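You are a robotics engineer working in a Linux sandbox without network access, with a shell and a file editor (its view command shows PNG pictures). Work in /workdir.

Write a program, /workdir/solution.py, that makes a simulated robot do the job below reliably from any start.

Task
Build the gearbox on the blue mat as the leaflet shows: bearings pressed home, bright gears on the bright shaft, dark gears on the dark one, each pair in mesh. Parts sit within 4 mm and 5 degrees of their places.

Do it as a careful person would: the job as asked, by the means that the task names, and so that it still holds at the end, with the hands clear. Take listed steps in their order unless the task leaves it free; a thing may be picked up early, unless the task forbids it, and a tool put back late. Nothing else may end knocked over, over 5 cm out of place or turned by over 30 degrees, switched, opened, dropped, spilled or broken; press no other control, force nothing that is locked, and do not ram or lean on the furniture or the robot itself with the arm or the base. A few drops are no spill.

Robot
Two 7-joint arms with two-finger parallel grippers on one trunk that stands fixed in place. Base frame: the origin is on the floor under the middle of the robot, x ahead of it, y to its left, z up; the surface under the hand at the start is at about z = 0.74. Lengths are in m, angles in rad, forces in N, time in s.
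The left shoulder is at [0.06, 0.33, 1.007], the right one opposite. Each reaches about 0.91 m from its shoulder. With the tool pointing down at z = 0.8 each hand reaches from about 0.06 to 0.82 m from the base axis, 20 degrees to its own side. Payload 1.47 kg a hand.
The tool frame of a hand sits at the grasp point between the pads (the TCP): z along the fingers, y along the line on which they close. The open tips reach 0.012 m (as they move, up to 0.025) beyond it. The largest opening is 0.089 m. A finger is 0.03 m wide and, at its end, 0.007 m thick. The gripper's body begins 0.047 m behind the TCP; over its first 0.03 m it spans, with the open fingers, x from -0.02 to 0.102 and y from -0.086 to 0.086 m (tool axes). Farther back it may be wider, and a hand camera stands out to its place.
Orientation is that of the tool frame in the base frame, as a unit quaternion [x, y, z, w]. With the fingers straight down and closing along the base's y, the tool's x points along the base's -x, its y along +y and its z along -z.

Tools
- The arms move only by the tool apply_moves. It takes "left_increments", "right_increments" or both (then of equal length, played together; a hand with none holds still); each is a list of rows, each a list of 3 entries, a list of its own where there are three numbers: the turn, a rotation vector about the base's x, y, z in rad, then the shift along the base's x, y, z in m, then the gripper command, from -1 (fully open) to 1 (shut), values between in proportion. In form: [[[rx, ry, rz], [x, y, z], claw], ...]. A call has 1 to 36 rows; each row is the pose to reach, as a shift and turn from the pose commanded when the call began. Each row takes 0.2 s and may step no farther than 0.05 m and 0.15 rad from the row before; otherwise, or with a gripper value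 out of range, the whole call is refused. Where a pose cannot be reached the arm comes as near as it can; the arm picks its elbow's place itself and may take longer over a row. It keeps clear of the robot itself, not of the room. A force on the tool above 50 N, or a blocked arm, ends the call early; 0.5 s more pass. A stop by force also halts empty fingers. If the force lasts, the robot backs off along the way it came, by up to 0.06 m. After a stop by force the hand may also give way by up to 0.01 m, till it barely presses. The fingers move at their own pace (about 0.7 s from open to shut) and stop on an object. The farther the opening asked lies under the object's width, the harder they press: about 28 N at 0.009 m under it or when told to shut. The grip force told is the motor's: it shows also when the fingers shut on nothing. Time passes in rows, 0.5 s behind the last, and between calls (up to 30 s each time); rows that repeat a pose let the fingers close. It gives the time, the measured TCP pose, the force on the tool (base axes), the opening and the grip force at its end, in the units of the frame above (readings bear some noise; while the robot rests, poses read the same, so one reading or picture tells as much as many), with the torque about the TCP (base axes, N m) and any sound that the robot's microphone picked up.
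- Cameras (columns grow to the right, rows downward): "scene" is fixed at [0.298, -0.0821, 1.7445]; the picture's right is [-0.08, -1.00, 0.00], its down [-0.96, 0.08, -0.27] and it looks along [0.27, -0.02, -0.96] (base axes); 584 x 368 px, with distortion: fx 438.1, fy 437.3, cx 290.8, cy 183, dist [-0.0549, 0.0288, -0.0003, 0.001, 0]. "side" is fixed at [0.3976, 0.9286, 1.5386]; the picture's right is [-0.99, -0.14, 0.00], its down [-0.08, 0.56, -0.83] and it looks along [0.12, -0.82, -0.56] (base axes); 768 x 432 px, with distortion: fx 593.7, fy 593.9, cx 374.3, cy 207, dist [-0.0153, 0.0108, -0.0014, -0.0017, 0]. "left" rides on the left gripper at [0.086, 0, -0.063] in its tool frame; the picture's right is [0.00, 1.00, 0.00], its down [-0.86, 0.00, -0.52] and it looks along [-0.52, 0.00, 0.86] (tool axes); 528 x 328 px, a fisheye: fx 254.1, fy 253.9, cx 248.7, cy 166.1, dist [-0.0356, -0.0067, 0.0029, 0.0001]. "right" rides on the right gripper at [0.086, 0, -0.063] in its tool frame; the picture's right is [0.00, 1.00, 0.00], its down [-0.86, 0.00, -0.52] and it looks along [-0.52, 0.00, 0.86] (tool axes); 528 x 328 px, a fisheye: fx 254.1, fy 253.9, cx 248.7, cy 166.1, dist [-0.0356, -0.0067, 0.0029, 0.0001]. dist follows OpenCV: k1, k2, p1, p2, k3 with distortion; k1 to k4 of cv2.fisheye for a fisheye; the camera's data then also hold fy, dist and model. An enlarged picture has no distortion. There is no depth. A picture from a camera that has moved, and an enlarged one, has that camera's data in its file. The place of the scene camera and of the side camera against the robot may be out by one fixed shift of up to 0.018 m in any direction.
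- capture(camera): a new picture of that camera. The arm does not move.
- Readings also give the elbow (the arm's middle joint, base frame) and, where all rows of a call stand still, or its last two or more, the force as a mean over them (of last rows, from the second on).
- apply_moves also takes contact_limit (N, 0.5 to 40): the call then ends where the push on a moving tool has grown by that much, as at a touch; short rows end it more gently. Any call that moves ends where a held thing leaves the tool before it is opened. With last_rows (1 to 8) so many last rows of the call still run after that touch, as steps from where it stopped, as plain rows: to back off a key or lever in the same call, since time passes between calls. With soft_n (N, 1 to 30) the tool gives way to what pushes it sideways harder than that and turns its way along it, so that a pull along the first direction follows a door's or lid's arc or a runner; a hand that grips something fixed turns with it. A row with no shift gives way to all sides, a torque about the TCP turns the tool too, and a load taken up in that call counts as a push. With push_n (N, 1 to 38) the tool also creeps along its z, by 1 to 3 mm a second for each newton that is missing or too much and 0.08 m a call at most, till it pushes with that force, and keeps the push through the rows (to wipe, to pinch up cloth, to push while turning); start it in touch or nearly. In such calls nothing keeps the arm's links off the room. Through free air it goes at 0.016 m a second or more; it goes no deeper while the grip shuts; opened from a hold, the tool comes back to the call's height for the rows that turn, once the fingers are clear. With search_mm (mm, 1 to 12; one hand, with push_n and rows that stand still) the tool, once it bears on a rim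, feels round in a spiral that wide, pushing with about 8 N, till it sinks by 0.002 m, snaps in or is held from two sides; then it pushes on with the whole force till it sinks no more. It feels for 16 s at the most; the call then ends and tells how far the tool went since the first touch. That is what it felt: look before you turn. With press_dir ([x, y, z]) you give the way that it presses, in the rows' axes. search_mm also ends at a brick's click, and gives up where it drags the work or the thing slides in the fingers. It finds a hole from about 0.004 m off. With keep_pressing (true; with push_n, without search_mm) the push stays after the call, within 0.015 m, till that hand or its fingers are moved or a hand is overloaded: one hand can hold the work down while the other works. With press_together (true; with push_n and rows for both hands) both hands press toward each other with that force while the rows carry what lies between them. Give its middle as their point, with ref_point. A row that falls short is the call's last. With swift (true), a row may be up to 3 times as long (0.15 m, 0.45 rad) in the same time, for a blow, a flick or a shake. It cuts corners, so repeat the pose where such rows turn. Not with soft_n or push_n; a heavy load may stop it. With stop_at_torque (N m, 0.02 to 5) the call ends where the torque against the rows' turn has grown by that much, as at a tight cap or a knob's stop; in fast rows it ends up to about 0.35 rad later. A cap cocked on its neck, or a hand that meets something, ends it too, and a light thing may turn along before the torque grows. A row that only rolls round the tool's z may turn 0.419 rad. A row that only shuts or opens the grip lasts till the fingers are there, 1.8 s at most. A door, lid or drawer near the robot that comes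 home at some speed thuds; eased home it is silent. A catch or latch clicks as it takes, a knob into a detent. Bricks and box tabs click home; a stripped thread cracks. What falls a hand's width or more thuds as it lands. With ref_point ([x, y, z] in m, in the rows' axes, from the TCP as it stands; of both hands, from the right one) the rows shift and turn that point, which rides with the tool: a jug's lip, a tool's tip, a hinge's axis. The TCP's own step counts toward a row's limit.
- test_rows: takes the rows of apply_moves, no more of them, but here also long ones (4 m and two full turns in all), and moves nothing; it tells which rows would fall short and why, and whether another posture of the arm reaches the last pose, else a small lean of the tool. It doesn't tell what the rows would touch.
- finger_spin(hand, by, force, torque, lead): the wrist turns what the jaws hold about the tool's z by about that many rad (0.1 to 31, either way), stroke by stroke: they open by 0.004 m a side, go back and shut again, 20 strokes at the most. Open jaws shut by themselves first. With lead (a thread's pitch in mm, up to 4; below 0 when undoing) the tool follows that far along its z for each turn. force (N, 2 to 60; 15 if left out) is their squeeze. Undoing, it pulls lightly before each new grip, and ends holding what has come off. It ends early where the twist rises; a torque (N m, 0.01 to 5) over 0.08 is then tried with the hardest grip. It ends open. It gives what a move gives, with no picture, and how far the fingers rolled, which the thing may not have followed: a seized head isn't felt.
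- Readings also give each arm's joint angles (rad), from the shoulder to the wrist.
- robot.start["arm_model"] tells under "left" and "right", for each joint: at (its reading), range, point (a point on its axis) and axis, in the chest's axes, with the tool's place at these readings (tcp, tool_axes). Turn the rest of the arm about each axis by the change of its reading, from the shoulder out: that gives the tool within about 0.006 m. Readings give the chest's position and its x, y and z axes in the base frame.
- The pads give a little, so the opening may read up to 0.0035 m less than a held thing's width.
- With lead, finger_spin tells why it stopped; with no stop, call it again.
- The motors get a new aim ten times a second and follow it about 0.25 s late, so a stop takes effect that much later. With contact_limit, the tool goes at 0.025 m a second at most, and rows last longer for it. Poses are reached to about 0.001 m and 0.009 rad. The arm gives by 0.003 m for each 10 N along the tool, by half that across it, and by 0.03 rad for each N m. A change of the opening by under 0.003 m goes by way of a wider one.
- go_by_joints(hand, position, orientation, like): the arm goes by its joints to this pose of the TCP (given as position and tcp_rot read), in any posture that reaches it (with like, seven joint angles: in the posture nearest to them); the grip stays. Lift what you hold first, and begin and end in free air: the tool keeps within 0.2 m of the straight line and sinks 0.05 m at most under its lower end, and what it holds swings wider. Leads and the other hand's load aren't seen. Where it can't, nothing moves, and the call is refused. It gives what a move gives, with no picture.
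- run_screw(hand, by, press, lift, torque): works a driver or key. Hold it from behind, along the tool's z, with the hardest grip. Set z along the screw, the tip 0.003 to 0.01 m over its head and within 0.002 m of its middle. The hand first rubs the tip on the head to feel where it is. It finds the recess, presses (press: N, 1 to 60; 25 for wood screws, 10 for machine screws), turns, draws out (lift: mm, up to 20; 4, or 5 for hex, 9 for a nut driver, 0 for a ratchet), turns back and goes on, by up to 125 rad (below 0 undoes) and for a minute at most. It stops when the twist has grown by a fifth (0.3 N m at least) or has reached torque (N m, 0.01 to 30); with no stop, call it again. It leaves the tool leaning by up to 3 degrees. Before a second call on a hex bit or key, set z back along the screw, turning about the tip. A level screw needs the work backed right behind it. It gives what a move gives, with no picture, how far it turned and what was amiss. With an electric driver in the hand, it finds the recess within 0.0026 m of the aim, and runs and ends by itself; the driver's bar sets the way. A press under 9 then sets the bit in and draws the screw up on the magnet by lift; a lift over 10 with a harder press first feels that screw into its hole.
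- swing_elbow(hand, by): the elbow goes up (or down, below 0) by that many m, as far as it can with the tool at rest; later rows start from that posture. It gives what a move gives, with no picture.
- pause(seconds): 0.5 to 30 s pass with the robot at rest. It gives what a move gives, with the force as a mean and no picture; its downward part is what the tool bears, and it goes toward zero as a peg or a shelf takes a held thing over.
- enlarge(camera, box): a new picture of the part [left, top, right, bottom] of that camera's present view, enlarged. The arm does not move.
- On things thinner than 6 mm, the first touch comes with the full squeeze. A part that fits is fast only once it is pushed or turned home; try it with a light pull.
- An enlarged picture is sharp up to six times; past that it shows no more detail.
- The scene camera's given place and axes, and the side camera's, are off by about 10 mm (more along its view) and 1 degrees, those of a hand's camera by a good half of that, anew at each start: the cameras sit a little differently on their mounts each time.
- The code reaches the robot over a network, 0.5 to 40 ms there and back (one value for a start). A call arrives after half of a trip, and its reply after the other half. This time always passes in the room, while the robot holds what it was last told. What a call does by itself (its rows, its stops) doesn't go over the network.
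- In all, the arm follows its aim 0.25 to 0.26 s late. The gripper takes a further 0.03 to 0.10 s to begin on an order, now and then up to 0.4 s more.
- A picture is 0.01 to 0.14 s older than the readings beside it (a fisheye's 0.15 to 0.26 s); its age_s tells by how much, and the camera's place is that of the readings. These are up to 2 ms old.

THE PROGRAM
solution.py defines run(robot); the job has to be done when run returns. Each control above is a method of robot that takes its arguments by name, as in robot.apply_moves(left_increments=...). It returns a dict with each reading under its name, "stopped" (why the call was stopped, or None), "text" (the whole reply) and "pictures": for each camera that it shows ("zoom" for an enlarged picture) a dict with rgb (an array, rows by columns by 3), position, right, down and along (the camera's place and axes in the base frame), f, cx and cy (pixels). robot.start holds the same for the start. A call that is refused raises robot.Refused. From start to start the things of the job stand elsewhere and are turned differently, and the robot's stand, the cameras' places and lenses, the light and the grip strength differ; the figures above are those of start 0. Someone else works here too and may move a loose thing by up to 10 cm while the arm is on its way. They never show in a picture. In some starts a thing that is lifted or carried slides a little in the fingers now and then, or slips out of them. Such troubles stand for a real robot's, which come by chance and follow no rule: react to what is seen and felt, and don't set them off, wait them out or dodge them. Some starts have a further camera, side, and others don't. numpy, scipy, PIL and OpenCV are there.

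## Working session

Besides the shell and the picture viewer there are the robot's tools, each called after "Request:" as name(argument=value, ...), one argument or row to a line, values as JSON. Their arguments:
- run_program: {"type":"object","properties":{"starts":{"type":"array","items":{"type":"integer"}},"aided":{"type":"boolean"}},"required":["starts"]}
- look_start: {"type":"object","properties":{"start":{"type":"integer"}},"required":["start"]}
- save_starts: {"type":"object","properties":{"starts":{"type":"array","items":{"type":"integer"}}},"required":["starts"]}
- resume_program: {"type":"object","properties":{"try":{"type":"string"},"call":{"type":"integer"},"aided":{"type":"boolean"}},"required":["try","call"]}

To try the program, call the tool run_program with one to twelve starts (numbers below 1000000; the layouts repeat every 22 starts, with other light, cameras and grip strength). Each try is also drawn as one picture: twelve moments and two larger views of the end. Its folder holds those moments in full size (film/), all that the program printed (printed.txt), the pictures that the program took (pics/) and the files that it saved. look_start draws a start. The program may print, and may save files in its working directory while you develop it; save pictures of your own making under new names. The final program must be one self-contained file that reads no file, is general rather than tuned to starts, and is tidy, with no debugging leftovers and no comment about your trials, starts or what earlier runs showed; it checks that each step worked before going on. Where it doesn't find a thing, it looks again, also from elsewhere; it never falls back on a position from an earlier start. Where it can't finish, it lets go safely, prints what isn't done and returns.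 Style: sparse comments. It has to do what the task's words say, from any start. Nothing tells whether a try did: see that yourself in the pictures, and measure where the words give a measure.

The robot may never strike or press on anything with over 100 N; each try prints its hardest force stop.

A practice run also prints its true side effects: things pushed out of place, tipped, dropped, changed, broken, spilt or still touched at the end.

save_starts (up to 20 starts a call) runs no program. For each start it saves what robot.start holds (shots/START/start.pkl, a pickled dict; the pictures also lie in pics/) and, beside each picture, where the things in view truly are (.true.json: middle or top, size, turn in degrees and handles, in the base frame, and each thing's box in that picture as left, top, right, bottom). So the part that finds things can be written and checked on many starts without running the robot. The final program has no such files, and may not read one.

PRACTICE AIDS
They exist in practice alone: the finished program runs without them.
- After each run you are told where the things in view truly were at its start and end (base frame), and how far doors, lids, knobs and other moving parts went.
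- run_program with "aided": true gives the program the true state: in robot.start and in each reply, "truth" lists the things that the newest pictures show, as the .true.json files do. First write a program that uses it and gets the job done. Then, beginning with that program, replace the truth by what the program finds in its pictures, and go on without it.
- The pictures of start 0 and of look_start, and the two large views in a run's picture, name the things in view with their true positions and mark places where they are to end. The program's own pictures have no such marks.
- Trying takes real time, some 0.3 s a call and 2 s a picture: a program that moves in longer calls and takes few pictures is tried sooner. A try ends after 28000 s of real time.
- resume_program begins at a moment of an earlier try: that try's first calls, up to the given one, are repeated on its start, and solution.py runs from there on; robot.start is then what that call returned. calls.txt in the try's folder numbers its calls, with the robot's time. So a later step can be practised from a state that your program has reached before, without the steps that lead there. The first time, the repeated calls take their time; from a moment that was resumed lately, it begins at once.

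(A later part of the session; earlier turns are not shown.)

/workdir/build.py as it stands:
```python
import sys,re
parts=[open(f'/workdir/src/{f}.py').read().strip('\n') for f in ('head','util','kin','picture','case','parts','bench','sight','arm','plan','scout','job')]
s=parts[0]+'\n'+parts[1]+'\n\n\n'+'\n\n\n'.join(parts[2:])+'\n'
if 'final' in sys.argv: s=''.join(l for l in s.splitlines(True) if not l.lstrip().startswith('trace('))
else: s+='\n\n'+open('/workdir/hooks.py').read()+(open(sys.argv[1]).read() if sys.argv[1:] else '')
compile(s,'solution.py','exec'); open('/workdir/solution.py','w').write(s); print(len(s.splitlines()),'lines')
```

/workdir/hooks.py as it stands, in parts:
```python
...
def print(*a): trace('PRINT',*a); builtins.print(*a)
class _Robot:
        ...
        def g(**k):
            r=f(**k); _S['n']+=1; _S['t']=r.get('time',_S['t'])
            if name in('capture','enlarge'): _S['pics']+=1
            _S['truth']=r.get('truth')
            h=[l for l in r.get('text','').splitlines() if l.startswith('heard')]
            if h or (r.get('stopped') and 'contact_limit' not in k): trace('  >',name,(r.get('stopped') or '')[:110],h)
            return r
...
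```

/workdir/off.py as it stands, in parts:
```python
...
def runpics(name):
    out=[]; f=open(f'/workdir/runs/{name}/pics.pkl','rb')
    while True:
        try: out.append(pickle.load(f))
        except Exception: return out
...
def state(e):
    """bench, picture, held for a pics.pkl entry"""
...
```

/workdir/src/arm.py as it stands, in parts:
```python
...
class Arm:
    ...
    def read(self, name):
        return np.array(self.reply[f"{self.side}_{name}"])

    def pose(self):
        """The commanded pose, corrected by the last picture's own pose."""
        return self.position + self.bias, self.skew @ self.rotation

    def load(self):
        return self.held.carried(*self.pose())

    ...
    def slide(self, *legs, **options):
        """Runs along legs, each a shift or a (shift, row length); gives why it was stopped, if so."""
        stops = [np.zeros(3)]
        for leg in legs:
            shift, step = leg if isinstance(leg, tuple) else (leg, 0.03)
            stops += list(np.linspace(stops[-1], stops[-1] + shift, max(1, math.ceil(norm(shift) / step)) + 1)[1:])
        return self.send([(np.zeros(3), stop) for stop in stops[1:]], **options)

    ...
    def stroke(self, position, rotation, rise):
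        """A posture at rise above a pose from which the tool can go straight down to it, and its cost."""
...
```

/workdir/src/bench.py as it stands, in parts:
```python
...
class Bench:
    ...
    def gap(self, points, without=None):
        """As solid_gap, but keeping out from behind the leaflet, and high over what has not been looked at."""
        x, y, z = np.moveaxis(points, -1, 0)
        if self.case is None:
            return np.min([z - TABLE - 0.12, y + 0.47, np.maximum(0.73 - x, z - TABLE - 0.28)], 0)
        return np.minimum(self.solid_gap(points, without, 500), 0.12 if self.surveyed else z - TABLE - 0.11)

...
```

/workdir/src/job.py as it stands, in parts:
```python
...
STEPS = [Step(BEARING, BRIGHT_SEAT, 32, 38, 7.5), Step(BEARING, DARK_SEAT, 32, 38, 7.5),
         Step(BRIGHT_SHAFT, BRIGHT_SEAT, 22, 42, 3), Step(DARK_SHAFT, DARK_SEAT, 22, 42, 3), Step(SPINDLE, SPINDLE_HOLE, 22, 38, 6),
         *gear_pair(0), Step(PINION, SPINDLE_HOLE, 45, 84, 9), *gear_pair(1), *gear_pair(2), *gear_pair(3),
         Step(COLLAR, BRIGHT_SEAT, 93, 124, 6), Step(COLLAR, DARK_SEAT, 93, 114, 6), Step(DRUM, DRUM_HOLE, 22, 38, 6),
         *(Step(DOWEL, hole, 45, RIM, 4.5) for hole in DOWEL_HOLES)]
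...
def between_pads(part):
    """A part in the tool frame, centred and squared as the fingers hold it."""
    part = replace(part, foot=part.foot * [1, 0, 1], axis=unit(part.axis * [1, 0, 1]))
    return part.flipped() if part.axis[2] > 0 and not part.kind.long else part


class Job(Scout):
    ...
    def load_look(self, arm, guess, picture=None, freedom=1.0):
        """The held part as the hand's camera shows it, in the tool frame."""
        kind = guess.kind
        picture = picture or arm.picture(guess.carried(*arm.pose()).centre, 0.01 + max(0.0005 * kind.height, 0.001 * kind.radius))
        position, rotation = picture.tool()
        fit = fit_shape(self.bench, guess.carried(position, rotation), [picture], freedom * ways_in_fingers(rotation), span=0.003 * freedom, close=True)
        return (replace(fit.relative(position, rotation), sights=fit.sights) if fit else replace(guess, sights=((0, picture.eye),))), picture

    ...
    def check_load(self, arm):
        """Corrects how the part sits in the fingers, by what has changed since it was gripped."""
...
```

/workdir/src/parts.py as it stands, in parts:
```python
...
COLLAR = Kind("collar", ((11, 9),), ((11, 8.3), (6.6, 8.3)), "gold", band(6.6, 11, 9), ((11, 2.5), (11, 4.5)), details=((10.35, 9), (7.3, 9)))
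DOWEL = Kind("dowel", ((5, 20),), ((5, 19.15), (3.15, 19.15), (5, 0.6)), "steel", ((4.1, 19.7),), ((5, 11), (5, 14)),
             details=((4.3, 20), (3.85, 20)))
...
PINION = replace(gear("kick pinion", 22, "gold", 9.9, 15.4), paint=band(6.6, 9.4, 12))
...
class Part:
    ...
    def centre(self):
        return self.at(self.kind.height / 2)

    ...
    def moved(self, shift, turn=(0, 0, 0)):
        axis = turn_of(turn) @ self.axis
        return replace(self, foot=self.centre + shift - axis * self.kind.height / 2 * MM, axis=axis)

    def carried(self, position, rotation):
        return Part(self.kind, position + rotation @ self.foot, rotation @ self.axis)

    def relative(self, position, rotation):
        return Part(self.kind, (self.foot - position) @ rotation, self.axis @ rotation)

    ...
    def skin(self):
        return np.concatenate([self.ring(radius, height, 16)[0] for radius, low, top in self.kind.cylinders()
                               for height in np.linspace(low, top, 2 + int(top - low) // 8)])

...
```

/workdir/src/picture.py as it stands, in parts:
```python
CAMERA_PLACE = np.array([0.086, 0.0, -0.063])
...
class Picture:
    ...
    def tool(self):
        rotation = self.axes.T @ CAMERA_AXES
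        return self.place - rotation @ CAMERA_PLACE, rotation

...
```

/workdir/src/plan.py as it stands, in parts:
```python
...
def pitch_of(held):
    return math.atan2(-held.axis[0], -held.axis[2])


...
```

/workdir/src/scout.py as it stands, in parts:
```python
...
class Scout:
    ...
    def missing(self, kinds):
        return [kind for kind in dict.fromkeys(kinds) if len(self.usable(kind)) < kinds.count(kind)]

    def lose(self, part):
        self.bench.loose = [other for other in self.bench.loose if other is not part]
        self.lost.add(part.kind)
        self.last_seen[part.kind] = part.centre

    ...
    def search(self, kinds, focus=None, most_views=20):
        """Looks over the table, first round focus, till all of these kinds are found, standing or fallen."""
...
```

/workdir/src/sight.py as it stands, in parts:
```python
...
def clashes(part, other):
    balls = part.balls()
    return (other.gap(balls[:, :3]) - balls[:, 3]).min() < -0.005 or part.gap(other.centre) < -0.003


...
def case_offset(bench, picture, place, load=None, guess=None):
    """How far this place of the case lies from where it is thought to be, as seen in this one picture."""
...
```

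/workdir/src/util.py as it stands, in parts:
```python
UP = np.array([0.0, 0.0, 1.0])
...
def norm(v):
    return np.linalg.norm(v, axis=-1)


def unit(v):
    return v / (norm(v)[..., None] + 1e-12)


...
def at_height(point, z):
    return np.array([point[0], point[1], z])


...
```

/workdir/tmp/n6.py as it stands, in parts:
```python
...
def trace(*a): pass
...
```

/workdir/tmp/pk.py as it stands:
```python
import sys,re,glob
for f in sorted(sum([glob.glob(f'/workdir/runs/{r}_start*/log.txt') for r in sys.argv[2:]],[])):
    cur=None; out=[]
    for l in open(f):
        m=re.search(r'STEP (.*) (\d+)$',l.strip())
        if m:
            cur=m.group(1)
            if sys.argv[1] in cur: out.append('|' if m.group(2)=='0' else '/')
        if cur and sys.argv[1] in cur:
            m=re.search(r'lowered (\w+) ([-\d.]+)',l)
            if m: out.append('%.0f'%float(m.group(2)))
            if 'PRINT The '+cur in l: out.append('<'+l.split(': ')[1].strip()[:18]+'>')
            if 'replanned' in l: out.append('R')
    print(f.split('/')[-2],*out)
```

```bash
cd /workdir; for k in bearing shaft spindle gear pinion collar drum; do echo == $k; python tmp/pk.py $k 028 033 | cut -d' ' -f2- | tr '\n' ';' | cut -c1-900; echo; done; python - <<'EOF'
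exec(open('/workdir/off.py').read())
E=runpics('033_start11'); B,p,h=state(E[130])
a=[g for g in B.loose if g.kind is PINION][0]; b=min([g for g in B.loose if g.kind is COLLAR],key=lambda g:norm(g.centre-a.centre))
print(clashes(a,b),clashes(b,a),a.centre,b.centre,a.sights)
for i,e in enumerate(E):
    if e['frames'][3] is None: continue
    B,p,h=state(e); l=[(g.kind.name,(g.centre*1e3).round(1),round(g.score,2)) for g in B.loose if norm(g.centre-b.centre)<0.03]
    if i<22: print(i,l)
EOF
```

```text
== bearing
| 0 | R 0;| 0 | 0;| R 0 | 0;| 0 | -0;| 0 | 0;| 0 | 0;| 0 | <the fingers did no> / 0;| 0 | 3 0;| 0 | 0;| 0 | 0;| 3 0 | 0;| R 0 | 0;| R 0 | 0;| 0 | R 3 0;

== shaft
| 0 | 16 0;| 0 | 0;| 16 0 | R 0;| R 0 | 18 17 20 0;| R 18 0 | 19 0;| 0 | 19 0;| R 0 | <it is not where it> / 3 0;| 17 0 | 18 0;| 0 | 20 19 0;| <it slipped in the > / 0 | R 18 0;| 18 0 | 3 0;| R 0 | 17 16 0;| 0 | 22 0;| 0 | <it slipped in the > / 0;

== spindle
| 2;| 0;| 16 17 16 0;| 0;| 0;| 16 15 14 0;| 0;| R 15 15 15 0;| 15 15 17 0;| 17 0;| 0;| 1;| R 18 0;| 0;

== gear
| R 0 | 3 / 0 | R 0 | 1 | 2 | R 0 | 0 | 0;| 0 | 0 | 1 | 0 | 0 | 1 | 0 | 0;| 0 | R 0 | 1 | 1 | R 0 | 0 | R 0 | 0;| 0 | <the right arm was > / 0 | 0 | 0 | 0 | R 48 3 0 | 0 | 0;| 0 | R 0 | 0 | 0 | R 2 / R 0 | R 0 | 0 | <the fingers did no> / 0;| 0 | 0 | 0 | 0 | 0 | 0 | 0 | 0;| 2 / R 0 | R 0 | R 3 / R 0 | 0 | 0 | R 0 | 0 | 0;| 0 | 0 | 0 | 2 / 0 | R 1 | 1 | 0 | 0;| 0 | <it slipped in the > / 0 | 1 | 0 | 2 | R 4 / R 0 | 0 | 0;| <the fingers did no> / 0 | 0 | 2 / 0 | R 0 | <the right arm was > / <it is not at its p> / 1 | 0 | 3 0 | R 0;| 0 | 4 0 | 0 | 3 / R 0 | 0 | 0 | 0 | 1;| 0 | 0 | 0 | 0 | 0 | <the fingers did no> / 1 | 0 | 0;| R -2 | R 0 | R 0 | R <the left arm was s> / 3 / <it is not where it> / 0 | R 2 | 2 / 6 0 | R R 0 | R 1;| 2 / R 0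 | 0 | <the right arm was > / <it is not at its p> / 3 0 | R -0 | 0 | <it slipped in the > / <the right arm was > / 1 | 0 | 0;

== pinion
| 2 / <it is not where it> / 0;| 0;| 0;| 0;| 0;| 0;| 0;| 0;| 2 / R 0;| 0;| R 0;| R 2 / 0;| R 0;| 0;

== collar
| <the right arm was > / 0 | R 0;| 0 | 0;| R 0 | 2;| 0 | 0;| 0 | 0;| 0 | 0;| -1 | 0;| 0 | 0;| 0 | <no clear way for t> R 2 / R 2;| 2 / <there is no room t> / R 0 | <there is no room t> / <it was not found.> / 0;| R 1 | 0;| 1 | 0;| 0 | R 0;| 0 | <the right arm was > / R 2;

== drum
| 2;| 0;| 13 0;| 0;| 16 0;| 0;| 0;| 0;| R 16 0;| 0;| 0;| 2;| 15 0;| 0;

False True [ 0.51 -0.2   0.75] [ 0.51 -0.2   0.74] ((0.34277663460316204, array([0.59, 0.07, 1.04])), (0.2961384487859109, array([ 0.46, -0.36,  1.13])), (0.2849206469271462, array([ 0.75, -0.23,  1.08])), (0.2587132555637494, array([ 0.62, -0.08,  1.08])), (0.2460722315953094, array([ 0.5 , -0.21,  0.99])))
6 []
7 [('collar', array([ 512.3, -205.3,  744.7]), 0.96), ('kick pinion', array([ 513.2, -202.3,  746.2]), 0.34)]
8 [('collar', array([ 510.1, -203. ,  744.7]), 0.94), ('kick pinion', array([ 509.9, -204.5,  746.2]), 0.32)]
9 [('collar', array([ 510.1, -203. ,  744.7]), 0.94), ('kick pinion', array([ 509.9, -204.5,  746.2]), 0.32)]
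10 [('collar', array([ 510.1, -203. ,  744.7]), 0.94), ('kick pinion', array([ 509.9, -204.5,  746.2]), 0.32)]
11 [('collar', array([ 510.1, -203. ,  744.7]), 0.94), ('kick pinion', array([ 509.9, -204.5,  746.2]), 0.32)]
12 [('collar', array([ 510.1, -203. ,  744.7]), 0.94), ('kick pinion', array([ 509.9, -204.5,  746.2]), 0.32)]
13 [('collar', array([ 510.1, -203. ,  744.7]), 0.94), ('kick pinion', array([ 509.9, -204.5,  746.2]), 0.32)]
14 [('collar', array([ 510.1, -203. ,  744.7]), 0.94), ('kick pinion', array([ 509.9, -204.5,  746.2]), 0.32)]
15 [('collar', array([ 510.1, -203. ,  744.7]), 0.94), ('kick pinion', array([ 509.9, -204.5,  746.2]), 0.32)]
16 [('collar', array([ 510.1, -203. ,  744.7]), 0.94), ('kick pinion', array([ 509.9, -204.5,  746.2]), 0.32)]
17 [('collar', array([ 510.1, -203. ,  744.7]), 0.94), ('kick pinion', array([ 509.9, -204.5,  746.2]), 0.32)]
18 [('collar', array([ 510.1, -203. ,  744.7]), 0.94), ('kick pinion', array([ 509.9, -204.5,  746.2]), 0.32)]
19 [('collar', array([ 510.1, -203. ,  744.7]), 0.94), ('kick pinion', array([ 509.9, -204.5,  746.2]), 0.32)]
20 [('collar', array([ 510.1, -203. ,  744.7]), 0.94), ('kick pinion', array([ 509.9, -204.5,  746.2]), 0.32)]
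21 [('collar', array([ 510.1, -203. ,  744.7]), 0.94), ('kick pinion', array([ 509.9, -204.5,  746.2]), 0.32)]
```

```bash
cd /workdir; cat > ed.py <<'EOF'
def sub(f,a,b):
    f=f'/workdir/src/{f}.py'; s=open(f).read(); assert s.count(a)==1,(f,a,s.count(a)); open(f,'w').write(s.replace(a,b))
EOF
python - <<'EOF'
from ed import sub
sub('sight',"or part.gap(other.centre) < -0.003","or part.gap(other.centre) < -0.002")
sub('scout','''                self.lose(part)
        trace("loose", self.bench)''','''                self.lose(part)
        lacking = self.missing(self.wanted)
        self.bench.loose = [part for part in self.bench.loose if part.sure or part.kind in lacking or len(part.sights) < 3]
        trace("loose", self.bench)''')
sub('job','''    def bring(self, arm, stroke, targets, most_drop):''','''    def ground_load(self, arm, level):
        """Corrects how a short part sits in the fingers while it stands on a level; that tells how far it is from the camera."""
        look, picture = self.load_look(arm, arm.held_look)
        seen = look.carried(*picture.tool())
        ray = seen.centre - picture.eye
        sink = level - seen.skin()[:, 2].min()
        if look.score > 0.3 and abs(sink) < 0.005:
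            arm.held_look = replace(seen.moved(ray * sink / ray[2]).relative(*picture.tool()), sights=look.sights)
            trace("grounded", look.score, sink * 1e3, (arm.held_look.foot - arm.held.foot) * 1e3, math.degrees(pitch_of(look) - pitch_of(arm.held)))
            arm.held = between_pads(arm.held_look)

    def bring(self, arm, stroke, targets, most_drop):''')
sub('job','''            arm.slide(max(edge + 0.002 - arm.load().foot[2], 0.002) * UP)
            self.check_load(arm)
''','''            if step.kind is DOWEL:
                self.check_load(arm)
                self.ground_load(arm, edge)
                trace("landed", (arm.held_look.carried(*arm.pose()).foot - home.foot - offset) @ arm.rotation * 1e3, "aim", (aim + arm.held_look.centre[1] * closing) @ arm.rotation * 1e3)
            arm.slide(max(edge + 0.002 - arm.load().foot[2], 0.002) * UP)
            self.check_load(arm)
''')
EOF
cat > tmp/x_peck.py <<'EOF'
STEPS[:]=STEPS[-2:]
PECKS=((0,0),)*4+PECKS[2:]
_ins=Job.insert; _rng=np.random.default_rng()
def _insert(s,arm,stroke,step):
    for k in range(5):
        trace('TRIAL',k)
        ok=_ins(s,arm,stroke,step)
        if not ok or k==4: return ok
        home=s.home(step); pic=arm.picture(at_height(home.foot,home.foot[2]+0.02),0.085); off=case_offset(s.bench,pic,home.foot,arm.load())
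        look,pic=s.load_look(arm,arm.held_look); seen=look.carried(*pic.tool()); ray=seen.centre-pic.eye
        g=seen.moved(ray*(arm.held_look.carried(*pic.tool()).foot[2]-seen.foot[2])/ray[2])
        trace('INSIDE',(arm.held_look.carried(*arm.pose()).foot-home.foot-off)@arm.rotation*1e3,(g.foot-home.foot-off)@arm.rotation*1e3,look.score)
        arm.slide((0.012*UP,0.002),0.02*UP); d=_rng.normal(size=3)*0.005*[1,1,0]; arm.slide(d); s.check_load(arm)
        if norm(arm.held.axis-stroke.held.axis)>0.04: return False
        t=_rng.normal()*0.0012*unit(arm.held.centre-CAMERA_PLACE); arm.held=between_pads(arm.held.moved(t)); trace('perturbed',t*1e3)
Job.insert=_insert
EOF
python build.py tmp/x_peck.py
```

```text
2379 lines
```

Request:
run_program(
  starts=[3,10,11,20,21],
  aided=true,
)

```text
start 3: the program ran to its end; ended at 336 s after 328 calls; force stops 0; side effects: none; picture: runs/034_start3/film.png
truly, at the start (base frame, m): long bright shaft middle [0.773, -0.248, 0.796], turned -90.0 degrees; dark shaft middle [0.773, -0.294, 0.791], turned -90.0 degrees; short yellow-plated spindle middle [0.514, -0.39, 0.771], turned 167.0 degrees; shift drum middle [0.643, -0.4, 0.782], turned -4.0 degrees; bronze thrust collar middle [0.59, -0.252, 0.744], turned 116.0 degrees; hollow dowel middle [0.667, -0.341, 0.75], turned 138.0 degrees; bronze thrust collar middle [0.662, -0.246, 0.744], turned 9.0 degrees; hollow dowel middle [0.386, -0.158, 0.75], turned 178.0 degrees; bright red-ringed gear middle [0.726, 0.134, 0.746], turned -52.0 degrees; dark red-ringed gear middle [0.491, 0.171, 0.746], turned -8.0 degrees; bright yellow-ringed gear middle [0.758, 0.06, 0.746], turned 104.0 degrees; dark yellow-ringed gear middle [0.874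, 0.205, 0.746], turned -7.0 degrees; bright green-ringed gear middle [0.618, 0.167, 0.746], turned 171.0 degrees; dark green-ringed gear middle [0.573, 0.083, 0.746], turned -154.0 degrees; bright blue-ringed gear middle [0.486, -0.136, 0.746], turned 33.0 degrees; dark blue-ringed gear middle [0.653, 0.079, 0.746], turned -32.0 degrees
truly, at the end (base frame, m): long bright shaft middle [0.773, -0.248, 0.796], turned -90.0 degrees; dark shaft middle [0.773, -0.294, 0.791], turned -90.0 degrees; short yellow-plated spindle middle [0.514, -0.39, 0.771], turned 167.0 degrees; shift drum middle [0.643, -0.4, 0.782], turned -4.0 degrees; bronze thrust collar middle [0.59, -0.252, 0.744], turned 116.0 degrees; hollow dowel middle [0.613, -0.056, 0.795], turned 139.0 degrees; bronze thrust collar middle [0.662, -0.246, 0.744], turned 9.0 degrees; hollow dowel middle [0.709, -0.18, 0.795], turned 178.0 degrees; bright red-ringed gear middle [0.726, 0.134, 0.746], turned -52.0 degrees; dark red-ringed gear middle [0.491, 0.171, 0.746], turned -8.0 degrees; bright yellow-ringed gear middle [0.758, 0.06, 0.746], turned 104.0 degrees; dark yellow-ringed gear middle [0.874, 0.205, 0.746], turned -7.0 degrees; bright green-ringed gear middle [0.618, 0.167, 0.746], turned 171.0 degrees; dark green-ringed gear middle [0.573, 0.083, 0.746], turned -154.0 degrees; bright blue-ringed gear middle [0.486, -0.136, 0.746], turned 33.0 degrees; dark blue-ringed gear middle [0.653, 0.079, 0.746], turned -32.0 degrees
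The gearbox is built.

start 10: the program ran to its end; ended at 324 s after 255 calls; force stops 0; side effects: none; picture: runs/034_start10/film.png
truly, at the start (base frame, m): long bright shaft middle [0.725, -0.273, 0.796], turned -93.0 degrees; dark shaft middle [0.723, -0.319, 0.791], turned -93.0 degrees; short yellow-plated spindle middle [0.501, -0.258, 0.771], turned 131.0 degrees; shift drum middle [0.718, -0.192, 0.782], turned -165.0 degrees; bronze thrust collar middle [0.597, -0.393, 0.744], turned -55.0 degrees; hollow dowel middle [0.559, -0.47, 0.75], turned 95.0 degrees; bronze thrust collar middle [0.9, -0.394, 0.744], turned 178.0 degrees; hollow dowel middle [0.527, -0.375, 0.75], turned 177.0 degrees; bright red-ringed gear middle [0.552, -0.256, 0.746], turned -126.0 degrees; dark red-ringed gear middle [0.568, 0.181, 0.746], turned -29.0 degrees; bright yellow-ringed gear middle [0.717, -0.135, 0.746], turned 26.0 degrees; dark yellow-ringed gear middle [0.461, -0.06, 0.746], turned 33.0 degrees; bright green-ringed gear middle [0.683, 0.015, 0.746], turned -82.0 degrees; dark green-ringed gear middle [0.852, 0.134, 0.746], turned -169.0 degrees; bright blue-ringed gear middle [0.477, 0.024, 0.746], turned -111.0 degrees; dark blue-ringed gear middle [0.561, 0.083, 0.746], turned -11.0 degrees
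truly, at the end (base frame, m): long bright shaft middle [0.725, -0.273, 0.796], turned -93.0 degrees; dark shaft middle [0.723, -0.319, 0.791], turned -93.0 degrees; short yellow-plated spindle middle [0.501, -0.258, 0.771], turned 131.0 degrees; shift drum middle [0.718, -0.192, 0.782], turned -165.0 degrees; bronze thrust collar middle [0.597, -0.393, 0.744], turned -55.0 degrees; hollow dowel middle [0.659, -0.23, 0.795], turned 67.0 degrees; bronze thrust collar middle [0.9, -0.394, 0.744], turned 178.0 degrees; hollow dowel middle [0.563, -0.106, 0.795], turned -179.0 degrees; bright red-ringed gear middle [0.552, -0.256, 0.746], turned -126.0 degrees; dark red-ringed gear middle [0.568, 0.181, 0.746], turned -29.0 degrees; bright yellow-ringed gear middle [0.717, -0.135, 0.746], turned 26.0 degrees; dark yellow-ringed gear middle [0.461, -0.06, 0.746], turned 33.0 degrees; bright green-ringed gear middle [0.683, 0.015, 0.746], turned -82.0 degrees; dark green-ringed gear middle [0.852, 0.134, 0.746], turned -169.0 degrees; bright blue-ringed gear middle [0.477, 0.024, 0.746], turned -111.0 degrees; dark blue-ringed gear middle [0.561, 0.083, 0.746], turned -11.0 degrees
The gearbox is built.

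start 11: the program ran to its end; ended at 305 s after 283 calls; force stops 0; side effects: none; picture: runs/034_start11/film.png
truly, at the start (base frame, m): long bright shaft middle [0.733, -0.225, 0.796], turned -88.0 degrees; dark shaft middle [0.735, -0.271, 0.791], turned -88.0 degrees; short yellow-plated spindle middle [0.739, -0.129, 0.771], turned -149.0 degrees; shift drum middle [0.548, -0.316, 0.782], turned -146.0 degrees; bronze thrust collar middle [0.512, -0.204, 0.744], turned -87.0 degrees; hollow dowel middle [0.546, -0.412, 0.75], turned 95.0 degrees; bronze thrust collar middle [0.607, -0.358, 0.744], turned 13.0 degrees; hollow dowel middle [0.507, -0.157, 0.75], turned -167.0 degrees; bright red-ringed gear middle [0.519, -0.077, 0.746], turned 156.0 degrees; dark red-ringed gear middle [0.406, 0.065, 0.746], turned -20.0 degrees; bright yellow-ringed gear middle [0.777, 0.267, 0.746], turned 22.0 degrees; dark yellow-ringed gear middle [0.499, 0.061, 0.746], turned -129.0 degrees; bright green-ringed gear middle [0.683, 0.108, 0.746], turned 36.0 degrees; dark green-ringed gear middle [0.452, 0.279, 0.746], turned 150.0 degrees; bright blue-ringed gear middle [0.43, -0.034, 0.746], turned -127.0 degrees; dark blue-ringed gear middle [0.608, 0.078, 0.746], turned -1.0 degrees
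truly, at the end (base frame, m): long bright shaft middle [0.733, -0.225, 0.796], turned -88.0 degrees; dark shaft middle [0.735, -0.271, 0.791], turned -88.0 degrees; short yellow-plated spindle middle [0.739, -0.129, 0.771], turned -149.0 degrees; shift drum middle [0.548, -0.316, 0.782], turned -146.0 degrees; bronze thrust collar middle [0.512, -0.204, 0.744], turned -87.0 degrees; hollow dowel middle [0.659, -0.18, 0.795], turned 68.0 degrees; bronze thrust collar middle [0.607, -0.358, 0.744], turned 13.0 degrees; hollow dowel middle [0.563, -0.056, 0.795], turned -174.0 degrees; bright red-ringed gear middle [0.519, -0.077, 0.746], turned 156.0 degrees; dark red-ringed gear middle [0.406, 0.065, 0.746], turned -20.0 degrees; bright yellow-ringed gear middle [0.777, 0.267, 0.746], turned 22.0 degrees; dark yellow-ringed gear middle [0.499, 0.061, 0.746], turned -129.0 degrees; bright green-ringed gear middle [0.683, 0.108, 0.746], turned 36.0 degrees; dark green-ringed gear middle [0.452, 0.279, 0.746], turned 150.0 degrees; bright blue-ringed gear middle [0.43, -0.034, 0.746], turned -127.0 degrees; dark blue-ringed gear middle [0.608, 0.078, 0.746], turned -1.0 degrees
The gearbox is built.

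start 20: the program ran to its end; ended at 1111 s after 1357 calls; force stops 0; side effects: none; picture: runs/034_start20/film.png
truly, at the start (base frame, m): long bright shaft middle [0.715, -0.313, 0.796], turned -90.0 degrees; dark shaft middle [0.715, -0.359, 0.791], turned -90.0 degrees; short yellow-plated spindle middle [0.607, -0.302, 0.771], turned 54.0 degrees; shift drum middle [0.544, -0.327, 0.782], turned 121.0 degrees; bronze thrust collar middle [0.337, -0.299, 0.744], turned -158.0 degrees; hollow dowel middle [0.606, -0.251, 0.75], turned -90.0 degrees; bronze thrust collar middle [0.886, -0.412, 0.744], turned 14.0 degrees; hollow dowel middle [0.752, -0.488, 0.75], turned -145.0 degrees; bright red-ringed gear middle [0.73, 0.194, 0.746], turned -117.0 degrees; dark red-ringed gear middle [0.46, 0.066, 0.746], turned 23.0 degrees; bright yellow-ringed gear middle [0.794, 0.198, 0.746], turned -144.0 degrees; dark yellow-ringed gear middle [0.5, -0.133, 0.746], turned -117.0 degrees; bright green-ringed gear middle [0.539, 0.183, 0.746], turned 56.0 degrees; dark green-ringed gear middle [0.617, 0.116, 0.746], turned -151.0 degrees; bright blue-ringed gear middle [0.552, 0.016, 0.746], turned -123.0 degrees; dark blue-ringed gear middle [0.667, 0.041, 0.746], turned -111.0 degrees
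truly, at the end (base frame, m): long bright shaft middle [0.715, -0.313, 0.796], turned -90.0 degrees; dark shaft middle [0.715, -0.359, 0.791], turned -90.0 degrees; short yellow-plated spindle middle [0.607, -0.302, 0.771], turned 54.0 degrees; shift drum middle [0.544, -0.327, 0.782], turned 121.0 degrees; bronze thrust collar middle [0.337, -0.299, 0.744], turned -158.0 degrees; hollow dowel middle [0.563, -0.106, 0.795], turned -80.0 degrees; bronze thrust collar middle [0.886, -0.412, 0.744], turned 14.0 degrees; hollow dowel middle [0.659, -0.23, 0.795], turned 153.0 degrees; bright red-ringed gear middle [0.73, 0.194, 0.746], turned -117.0 degrees; dark red-ringed gear middle [0.46, 0.066, 0.746], turned 23.0 degrees; bright yellow-ringed gear middle [0.794, 0.198, 0.746], turned -144.0 degrees; dark yellow-ringed gear middle [0.5, -0.133, 0.746], turned -117.0 degrees; bright green-ringed gear middle [0.539, 0.183, 0.746], turned 56.0 degrees; dark green-ringed gear middle [0.617, 0.116, 0.746], turned -151.0 degrees; bright blue-ringed gear middle [0.552, 0.016, 0.746], turned -123.0 degrees; dark blue-ringed gear middle [0.667, 0.041, 0.746], turned -111.0 degrees
The dowel: it would not go in.
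The dowel: it would not go in.
The gearbox is built.

start 21: the program ran to its end; ended at 428 s after 472 calls; force stops 0; side effects: none; picture: runs/034_start21/film.png
truly, at the start (base frame, m): long bright shaft middle [0.715, -0.313, 0.796], turned -90.0 degrees; dark shaft middle [0.715, -0.359, 0.791], turned -90.0 degrees; short yellow-plated spindle middle [0.827, -0.38, 0.771], turned 12.0 degrees; shift drum middle [0.546, -0.332, 0.782], turned -81.0 degrees; bronze thrust collar middle [0.708, -0.245, 0.744], turned -151.0 degrees; hollow dowel middle [0.886, -0.421, 0.75], turned 95.0 degrees; bronze thrust collar middle [0.48, -0.399, 0.744], turned 143.0 degrees; hollow dowel middle [0.823, -0.437, 0.75], turned -47.0 degrees; bright red-ringed gear middle [0.636, 0.051, 0.746], turned -80.0 degrees; dark red-ringed gear middle [0.525, 0.195, 0.746], turned -90.0 degrees; bright yellow-ringed gear middle [0.446, 0.025, 0.746], turned 167.0 degrees; dark yellow-ringed gear middle [0.542, 0.044, 0.746], turned 87.0 degrees; bright green-ringed gear middle [0.319, 0.156, 0.746], turned -145.0 degrees; dark green-ringed gear middle [0.632, 0.112, 0.746], turned -100.0 degrees; bright blue-ringed gear middle [0.448, -0.234, 0.746], turned -107.0 degrees; dark blue-ringed gear middle [0.713, 0.077, 0.746], turned 136.0 degrees
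truly, at the end (base frame, m): long bright shaft middle [0.715, -0.313, 0.796], turned -90.0 degrees; dark shaft middle [0.715, -0.359, 0.791], turned -90.0 degrees; short yellow-plated spindle middle [0.827, -0.38, 0.771], turned 12.0 degrees; shift drum middle [0.546, -0.332, 0.782], turned -81.0 degrees; bronze thrust collar middle [0.708, -0.245, 0.744], turned -151.0 degrees; hollow dowel middle [0.659, -0.23, 0.795], turned 20.0 degrees; bronze thrust collar middle [0.48, -0.399, 0.744], turned 143.0 degrees; hollow dowel middle [0.563, -0.106, 0.795], turned 7.0 degrees; bright red-ringed gear middle [0.636, 0.051, 0.746], turned -80.0 degrees; dark red-ringed gear middle [0.525, 0.195, 0.746], turned -90.0 degrees; bright yellow-ringed gear middle [0.446, 0.025, 0.746], turned 167.0 degrees; dark yellow-ringed gear middle [0.542, 0.044, 0.746], turned 87.0 degrees; bright green-ringed gear middle [0.319, 0.156, 0.746], turned -145.0 degrees; dark green-ringed gear middle [0.632, 0.112, 0.746], turned -100.0 degrees; bright blue-ringed gear middle [0.448, -0.234, 0.746], turned -107.0 degrees; dark blue-ringed gear middle [0.713, 0.077, 0.746], turned 136.0 degrees
The dowel: it would not go in.
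The gearbox is built.
```

```bash
cd /workdir; python - <<'EOF'
import re,glob
for f in sorted(glob.glob('runs/034_start*/log.txt')):
    out=[]
    for l in open(f):
        if 'TRIAL' in l: out.append('|')
        m=re.search(r'lowered (\w+) ([-\d.]+)',l)
        if m: out.append('%.0f'%float(m.group(2)))
        if 'PRINT The dowel' in l: out.append('<'+l.split(': ')[1].strip()[:18]+'>')
    print(f.split('/')[-2],*out)
EOF
grep -h "INSIDE" runs/034_start*/log.txt | cut -d' ' -f4- | head -50; grep "landed\|grounded\|TRIAL\|INSIDE\|plan \|held " runs/034_start20/log.txt | cut -d' ' -f3- | cut -c1-170 | sed -n 1,70p
```

```text
034_start10 | 8 0 | 9 10 0 | 10 2 | 11 10 10 10 9 10 10 0 | 9 2 | 9 1 | 10 9 0 | 0 | 2 | 12 1
034_start11 | 9 10 9 2 | 9 9 0 | 10 9 10 0 | 9 0 | 8 1 | 9 10 1 | 8 8 10 10 9 0 | 10 1 | 10 10 0 | 10 10 10 9 1
034_start20 | 7 7 8 8 0 | 6 3 0 | 8 7 6 7 8 8 8 7 7 8 7 8 7 8 8 8 7 8 7 | 9 5 0 | 9 8 8 7 8 7 7 7 7 8 8 7 8 0 | 8 7 8 0 | 6 7 7 0 | 7 8 6 8 6 8 9 7 8 9 7 7 7 9 7 7 8 7 8 <it would not go in> 3 | 10 10 9 9 10 10 10 10 10 10 10 10 10 9 10 9 10 10 10 | 10 9 10 10 10 10 9 2 | 0 | 9 10 9 10 10 4 0 | 11 10 1 | 13 10 9 10 10 10 10 5 0 | 11 8 8 8 9 0 | 9 9 8 8 7 7 9 8 9 9 7 8 8 9 0 | 9 8 8 0 | 9 8 7 9 9 9 7 0 | 8 9 8 | 6 8 7 8 7 8 8 8 8 8 <it would not go in> 3 | 9 1 | 9 10 8 10 0 | 11 9 10 10 8 9 9 9 8 1 | 10 9 0 | 11 9 9 10 9 10 10 9 9 10 10 10 1
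034_start21 | 9 10 10 10 14 10 9 11 11 10 10 9 0 | 9 10 10 9 0 | 0 | 9 1 | 10 10 0 | 7 8 8 | 4 5 6 6 5 5 6 5 4 6 5 5 6 5 5 6 <it would not go in> 3 | 10 1 | 11 1 | 9 2 | 9 1 | 10 10 10 4 0
034_start3 | 10 9 10 10 -0 | 8 1 | 9 10 8 11 10 10 0 | 0 | 10 10 10 9 10 9 10 0 | 10 0 | 11 10 10 10 9 10 0 | 9 9 1 | 9 0 | 9 0
INSIDE [ 0.21  0.25 -0.45] [-0.15  0.29 -0.45] 0.53
INSIDE [-0.15 -0.08 -0.23] [-0.18 -0.07 -0.23] 0.56
INSIDE [-0.09  0.02 -0.32] [-0.38  0.04 -0.33] 0.55
INSIDE [-0.33  0.29 -0.56] [-1.98  0.3  -0.56] 0.56
INSIDE [-0.48  0.14 -0.28] [-0.77  0.16 -0.25] 0.58
INSIDE [-0.11  0.05 -0.23] [-0.83  0.06 -0.14] 0.57
INSIDE [-0.42 -0.38 -0.26] [-0.75 -0.36 -0.22] 0.58
INSIDE [-0.55 -0.06 -0.25] [-0.86 -0.03 -0.21] 0.57
INSIDE [-0.38  0.1  -0.6 ] [-0.94  0.07 -0.6 ] 0.52
INSIDE [-0.53 -0.4  -0.86] [-0.47 -0.42 -0.86] 0.52
INSIDE [-0.09 -0.12 -0.37] [-0.04 -0.13 -0.37] 0.53
INSIDE [-1.32  0.15 -1.66] [-0.64  0.11 -1.65] 0.49
INSIDE [-0.51  0.18  0.31] [-1.03  0.19  0.38] 0.57
INSIDE [-0.2   0.03 -0.04] [-0.78  0.06  0.03] 0.56
INSIDE [-0.17 -0.29  0.13] [-0.85 -0.25  0.21] 0.57
INSIDE [-0.16  0.12  0.28] [-0.72  0.13  0.35] 0.55
INSIDE [-0.29  0.06  0.14] [-1.07  0.12  0.14] 0.51
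INSIDE [-0.15  0.13 -2.42] [-1.5   0.27 -2.43] 0.50
INSIDE [ 0.31 -0.26 -2.74] [-0.36 -0.22 -2.74] 0.49
INSIDE [-0.63 -0.02 -1.5 ] [-1.79  0.15 -1.5 ] 0.48
INSIDE [-0.67  0.03 -2.7 ] [-1.34  0.05 -2.7 ] 0.48
INSIDE [ 0.12 -0.05 -2.31] [-0.62  0.04 -2.31] 0.50
INSIDE [-0.11 -0.34 -0.26] [-0.54 -0.37 -0.24] 0.54
INSIDE [-0.1  -0.43 -0.13] [-0.53 -0.42 -0.12] 0.55
INSIDE [-0.11  0.12 -1.22] [-0.13  0.19 -1.22] 0.54
INSIDE [ 0.06 -0.14 -1.24] [-0.48 -0.13 -1.22] 0.57
INSIDE [ 1.15 -0.31 -1.95] [ 0.36 -0.41 -1.59] 0.44
INSIDE [-0.15 -0.07 -0.32] [-1.53 -0.23  0.32] 0.48
INSIDE [-0.87 -0.37 -1.87] [-2.28 -0.58 -1.22] 0.49
INSIDE [-0.76 -0.27 -2.11] [-2.04 -0.25 -1.52] 0.43
INSIDE [-0.27 -0.19  0.38] [-1.17 -0.17  0.39] 0.51
INSIDE [-0.27 -0.04  0.1 ] [-1.38  0.    0.1 ] 0.53
INSIDE [ 0.5  -0.31 -0.4 ] [ 0.24 -0.31 -0.4 ] 0.50
INSIDE [ 0.4  -0.3  -0.39] [ 0.34 -0.25 -0.39] 0.50
INSIDE [-0.18  0.2  -0.44] [-0.46  0.2  -0.56] 0.44
INSIDE [-0.15 -0.19 -0.07] [-0.61 -0.18 -0.26] 0.47
INSIDE [-0.09  0.12 -0.05] [-0.47  0.12 -0.21] 0.50
INSIDE [-0.4  -0.02 -0.31] [-0.75 -0.01 -0.46] 0.44
INSIDE [-0.15  0.01 -0.1 ] [-1.45  0.09 -0.1 ] 0.48
INSIDE [-0.33  0.05  0.13] [-1.63  0.11  0.13] 0.47
INSIDE [-0.25 -0.05 -1.08] [-2.04  0.15 -1.07] 0.46
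INSIDE [-0.01  0.35 -0.11] [-0.89  0.39 -0.11] 0.52
INSIDE [-0.33 -0.32  0.05] [-1.11 -0.44  0.05] 0.49
INSIDE [ 0.25 -0.1  -0.12] [-0.5  -0.11 -0.12] 0.50
INSIDE [-0.    0.05  0.15] [-0.    0.11  0.15] 0.50
INSIDE [-0.06 -0.18  0.24] [-1.09 -0.22  0.24] 0.49
INSIDE [ 0.5  -0.26 -0.32] [-0.2  -0.32 -0.32] 0.58
INSIDE [-0.28  0.05  0.03] [-1.52 -0.17  0.04] 0.57
INSIDE [0.03 0.1  0.12] [-1.25 -0.13  0.12] 0.59
INSIDE [-0.14 -0.02  0.32] [-1.44 -0.21  0.32] 0.58
p23 plan dowel@[ 605.9 -249.8  749.9] s0.70x6 right c0.9 [c0.9 yaw0.65 p-0.00 o20 d0.0] [c0.0 yaw0.65 p-0.00 o14 d0.0] held[-11.   0.  36.] p0.00 out[0. 0.] to [ 563. -10
p25 held [ 1.21  0.   -1.16] look 0.54 [ 1.23  0.05 -1.58] -0.51
p26 TRIAL 0
p29 grounded 0.53 -0.44 [-0.16 -0.05 -0.22] -0.22
p29 landed [-0.35  0.22 -9.01] aim [-0.  -0.1 -0. ]
p33 grounded 0.52 -0.43 [ 0.2  -0.01 -0.17] 0.09
p33 landed [-1.11 -0.97 -9.  ] aim [0.   0.04 0.  ]
p37 grounded 0.51 -0.27 [ 0.03 -0.03 -0.03] 0.14
p37 landed [ 0.7   0.49 -9.  ] aim [-0.   -0.02 -0.  ]
p41 grounded 0.52 -0.18 [ 0.26 -0.03 -0.22] 0.21
p41 landed [ 0.19 -0.15 -9.  ] aim [0.   0.01 0.  ]
p45 INSIDE [-0.29  0.06  0.14] [-1.07  0.12  0.14] 0.51
p46 TRIAL 1
p49 grounded 0.52 0.04 [ 1.17  0.01 -1.13] -0.14
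p49 landed [ 1.36 -0.65 -9.  ] aim [-0.    0.04  0.  ]
p53 INSIDE [-0.15  0.13 -2.42] [-1.5   0.27 -2.43] 0.50
p54 TRIAL 2
p57 grounded 0.53 -0.51 [ 0.34 -0.03 -0.26] 0.21
p57 landed [-2.33  0.8  -8.99] aim [ 0.   -0.04 -0.  ]
p61 grounded 0.52 -0.54 [-0.05 -0.    0.01] -0.14
p61 landed [ 0.05  0.7  -9.  ] aim [-0.    0.02  0.  ]
p65 grounded 0.51 -0.37 [ 0.18 -0.01 -0.17] 0.06
p65 landed [ 0.83 -0.24 -9.  ] aim [ 0.   -0.01 -0.  ]
p69 grounded 0.53 -0.28 [ 0.09 -0.01 -0.06] 0.09
p69 landed [ 0.25  0.63 -9.  ] aim [-0.  0.  0.]
p73 grounded 0.52 -0.44 [-0.01 -0.    0.01] 0.00
p73 landed [-1.7  -1.07 -9.  ] aim [-0.7  0.   0. ]
p77 grounded 0.53 -0.22 [-0.08 -0.04  0.09] 0.04
p77 landed [ 1.19  0.06 -9.  ] aim [ 0.7  -0.04 -0.  ]
p81 grounded 0.52 -0.20 [ 0.24 -0.01 -0.23] 0.03
p81 landed [ 0.25  0.32 -9.  ] aim [-0.    0.38  0.  ]
p85 grounded 0.52 -0.84 [-0.63 -0.01  0.54] -0.00
p85 landed [ 0.02 -0.88 -9.  ] aim [ 0.   -0.35 -0.  ]
p89 grounded 0.51 -0.12 [ 0.52 -0.04 -0.4 ] 0.30
p89 landed [-0.01  0.74 -9.03] aim [-0.7   0.32  0.  ]
p93 grounded 0.50 -0.43 [-0.18 -0.03  0.1 ] -0.14
p93 landed [ 0.47 -0.73 -9.  ] aim [ 0.7  -0.33 -0.  ]
p97 grounded 0.51 -0.04 [ 0.56  0.02 -0.52] -0.09
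p97 landed [-0.4  -0.17 -9.  ] aim [-1.4   0.04  0.  ]
p101 grounded 0.51 -0.31 [-0.34 -0.01  0.29] -0.00
p101 landed [-0.5   1.02 -9.  ] aim [ 1.4  -0.03 -0.  ]
p105 grounded 0.50 -0.16 [ 0.03 -0.02 -0.02] 0.12
p105 landed [ 0.71  0.54 -9.  ] aim [-0.   -0.01 -0.  ]
p109 grounded 0.51 -0.46 [-0.1   0.    0.11] 0.04
p109 landed [-0.46 -0.86 -9.  ] aim [-0.7  -0.33  0.  ]
p113 grounded 0.52 0.13 [ 0.39 -0.02 -0.34] 0.26
p113 landed [ 1.06  0.98 -9.05] aim [ 0.7   0.33 -0.  ]
p117 grounded 0.51 -0.48 [-0.3  -0.03  0.25] -0.11
p117 landed [-1.65 -0.3  -9.02] aim [-0.    0.69  0.  ]
p121 grounded 0.49 -0.50 [-0.21 -0.    0.15] -0.23
p121 landed [ 0.47 -1.24 -9.  ] aim [ 0.   -0.68 -0.  ]
p125 grounded 0.53 -0.49 [ 0.09 -0.03 -0.03] 0.30
p125 landed [-2.57 -0.82 -9.03] aim [-2.1  -0.03  0.01]
p129 grounded 0.50 0.21 [ 0.39 -0.03 -0.34] 0.17
p129 landed [ 2.38 -1.26 -9.07] aim [ 2.1   0.   -0.01]
p131 TRIAL 0
p134 grounded 0.54 0.21 [ 0.19 -0.02 -0.19] -0.11
p134 landed [-0.85  1.8  -9.04] aim [0.   0.01 0.  ]
p138 INSIDE [ 0.31 -0.26 -2.74] [-0.36 -0.22 -2.74] 0.49
p139 TRIAL 1
p142 grounded 0.51 0.39 [-0.12 -0.07  0.11] -0.10
p142 landed [-0.13 -2.16 -9.02] aim [ 0.   -0.05  0.  ]
p146 grounded 0.53 -0.13 [-0.25 -0.02  0.16] -0.21
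p146 landed [-0.44  0.8  -9.  ] aim [-0.    0.05 -0.  ]
p150 grounded 0.52 -0.23 [-0.15 -0.02  0.15] 0.14
p150 landed [-0.56  1.26 -9.  ] aim [-0.  0. -0.]
p154 grounded 0.53 -0.27 [ 0.02  0.   -0.05] -0.26
p154 landed [ 0.09 -1.29 -9.  ] aim [-0.    0.02 -0.  ]
p158 grounded 0.51 -0.42 [-0.14  0.    0.12] -0.06
p158 landed [ 0.17  0.12 -9.  ] aim [-0.7  0.   0. ]
```

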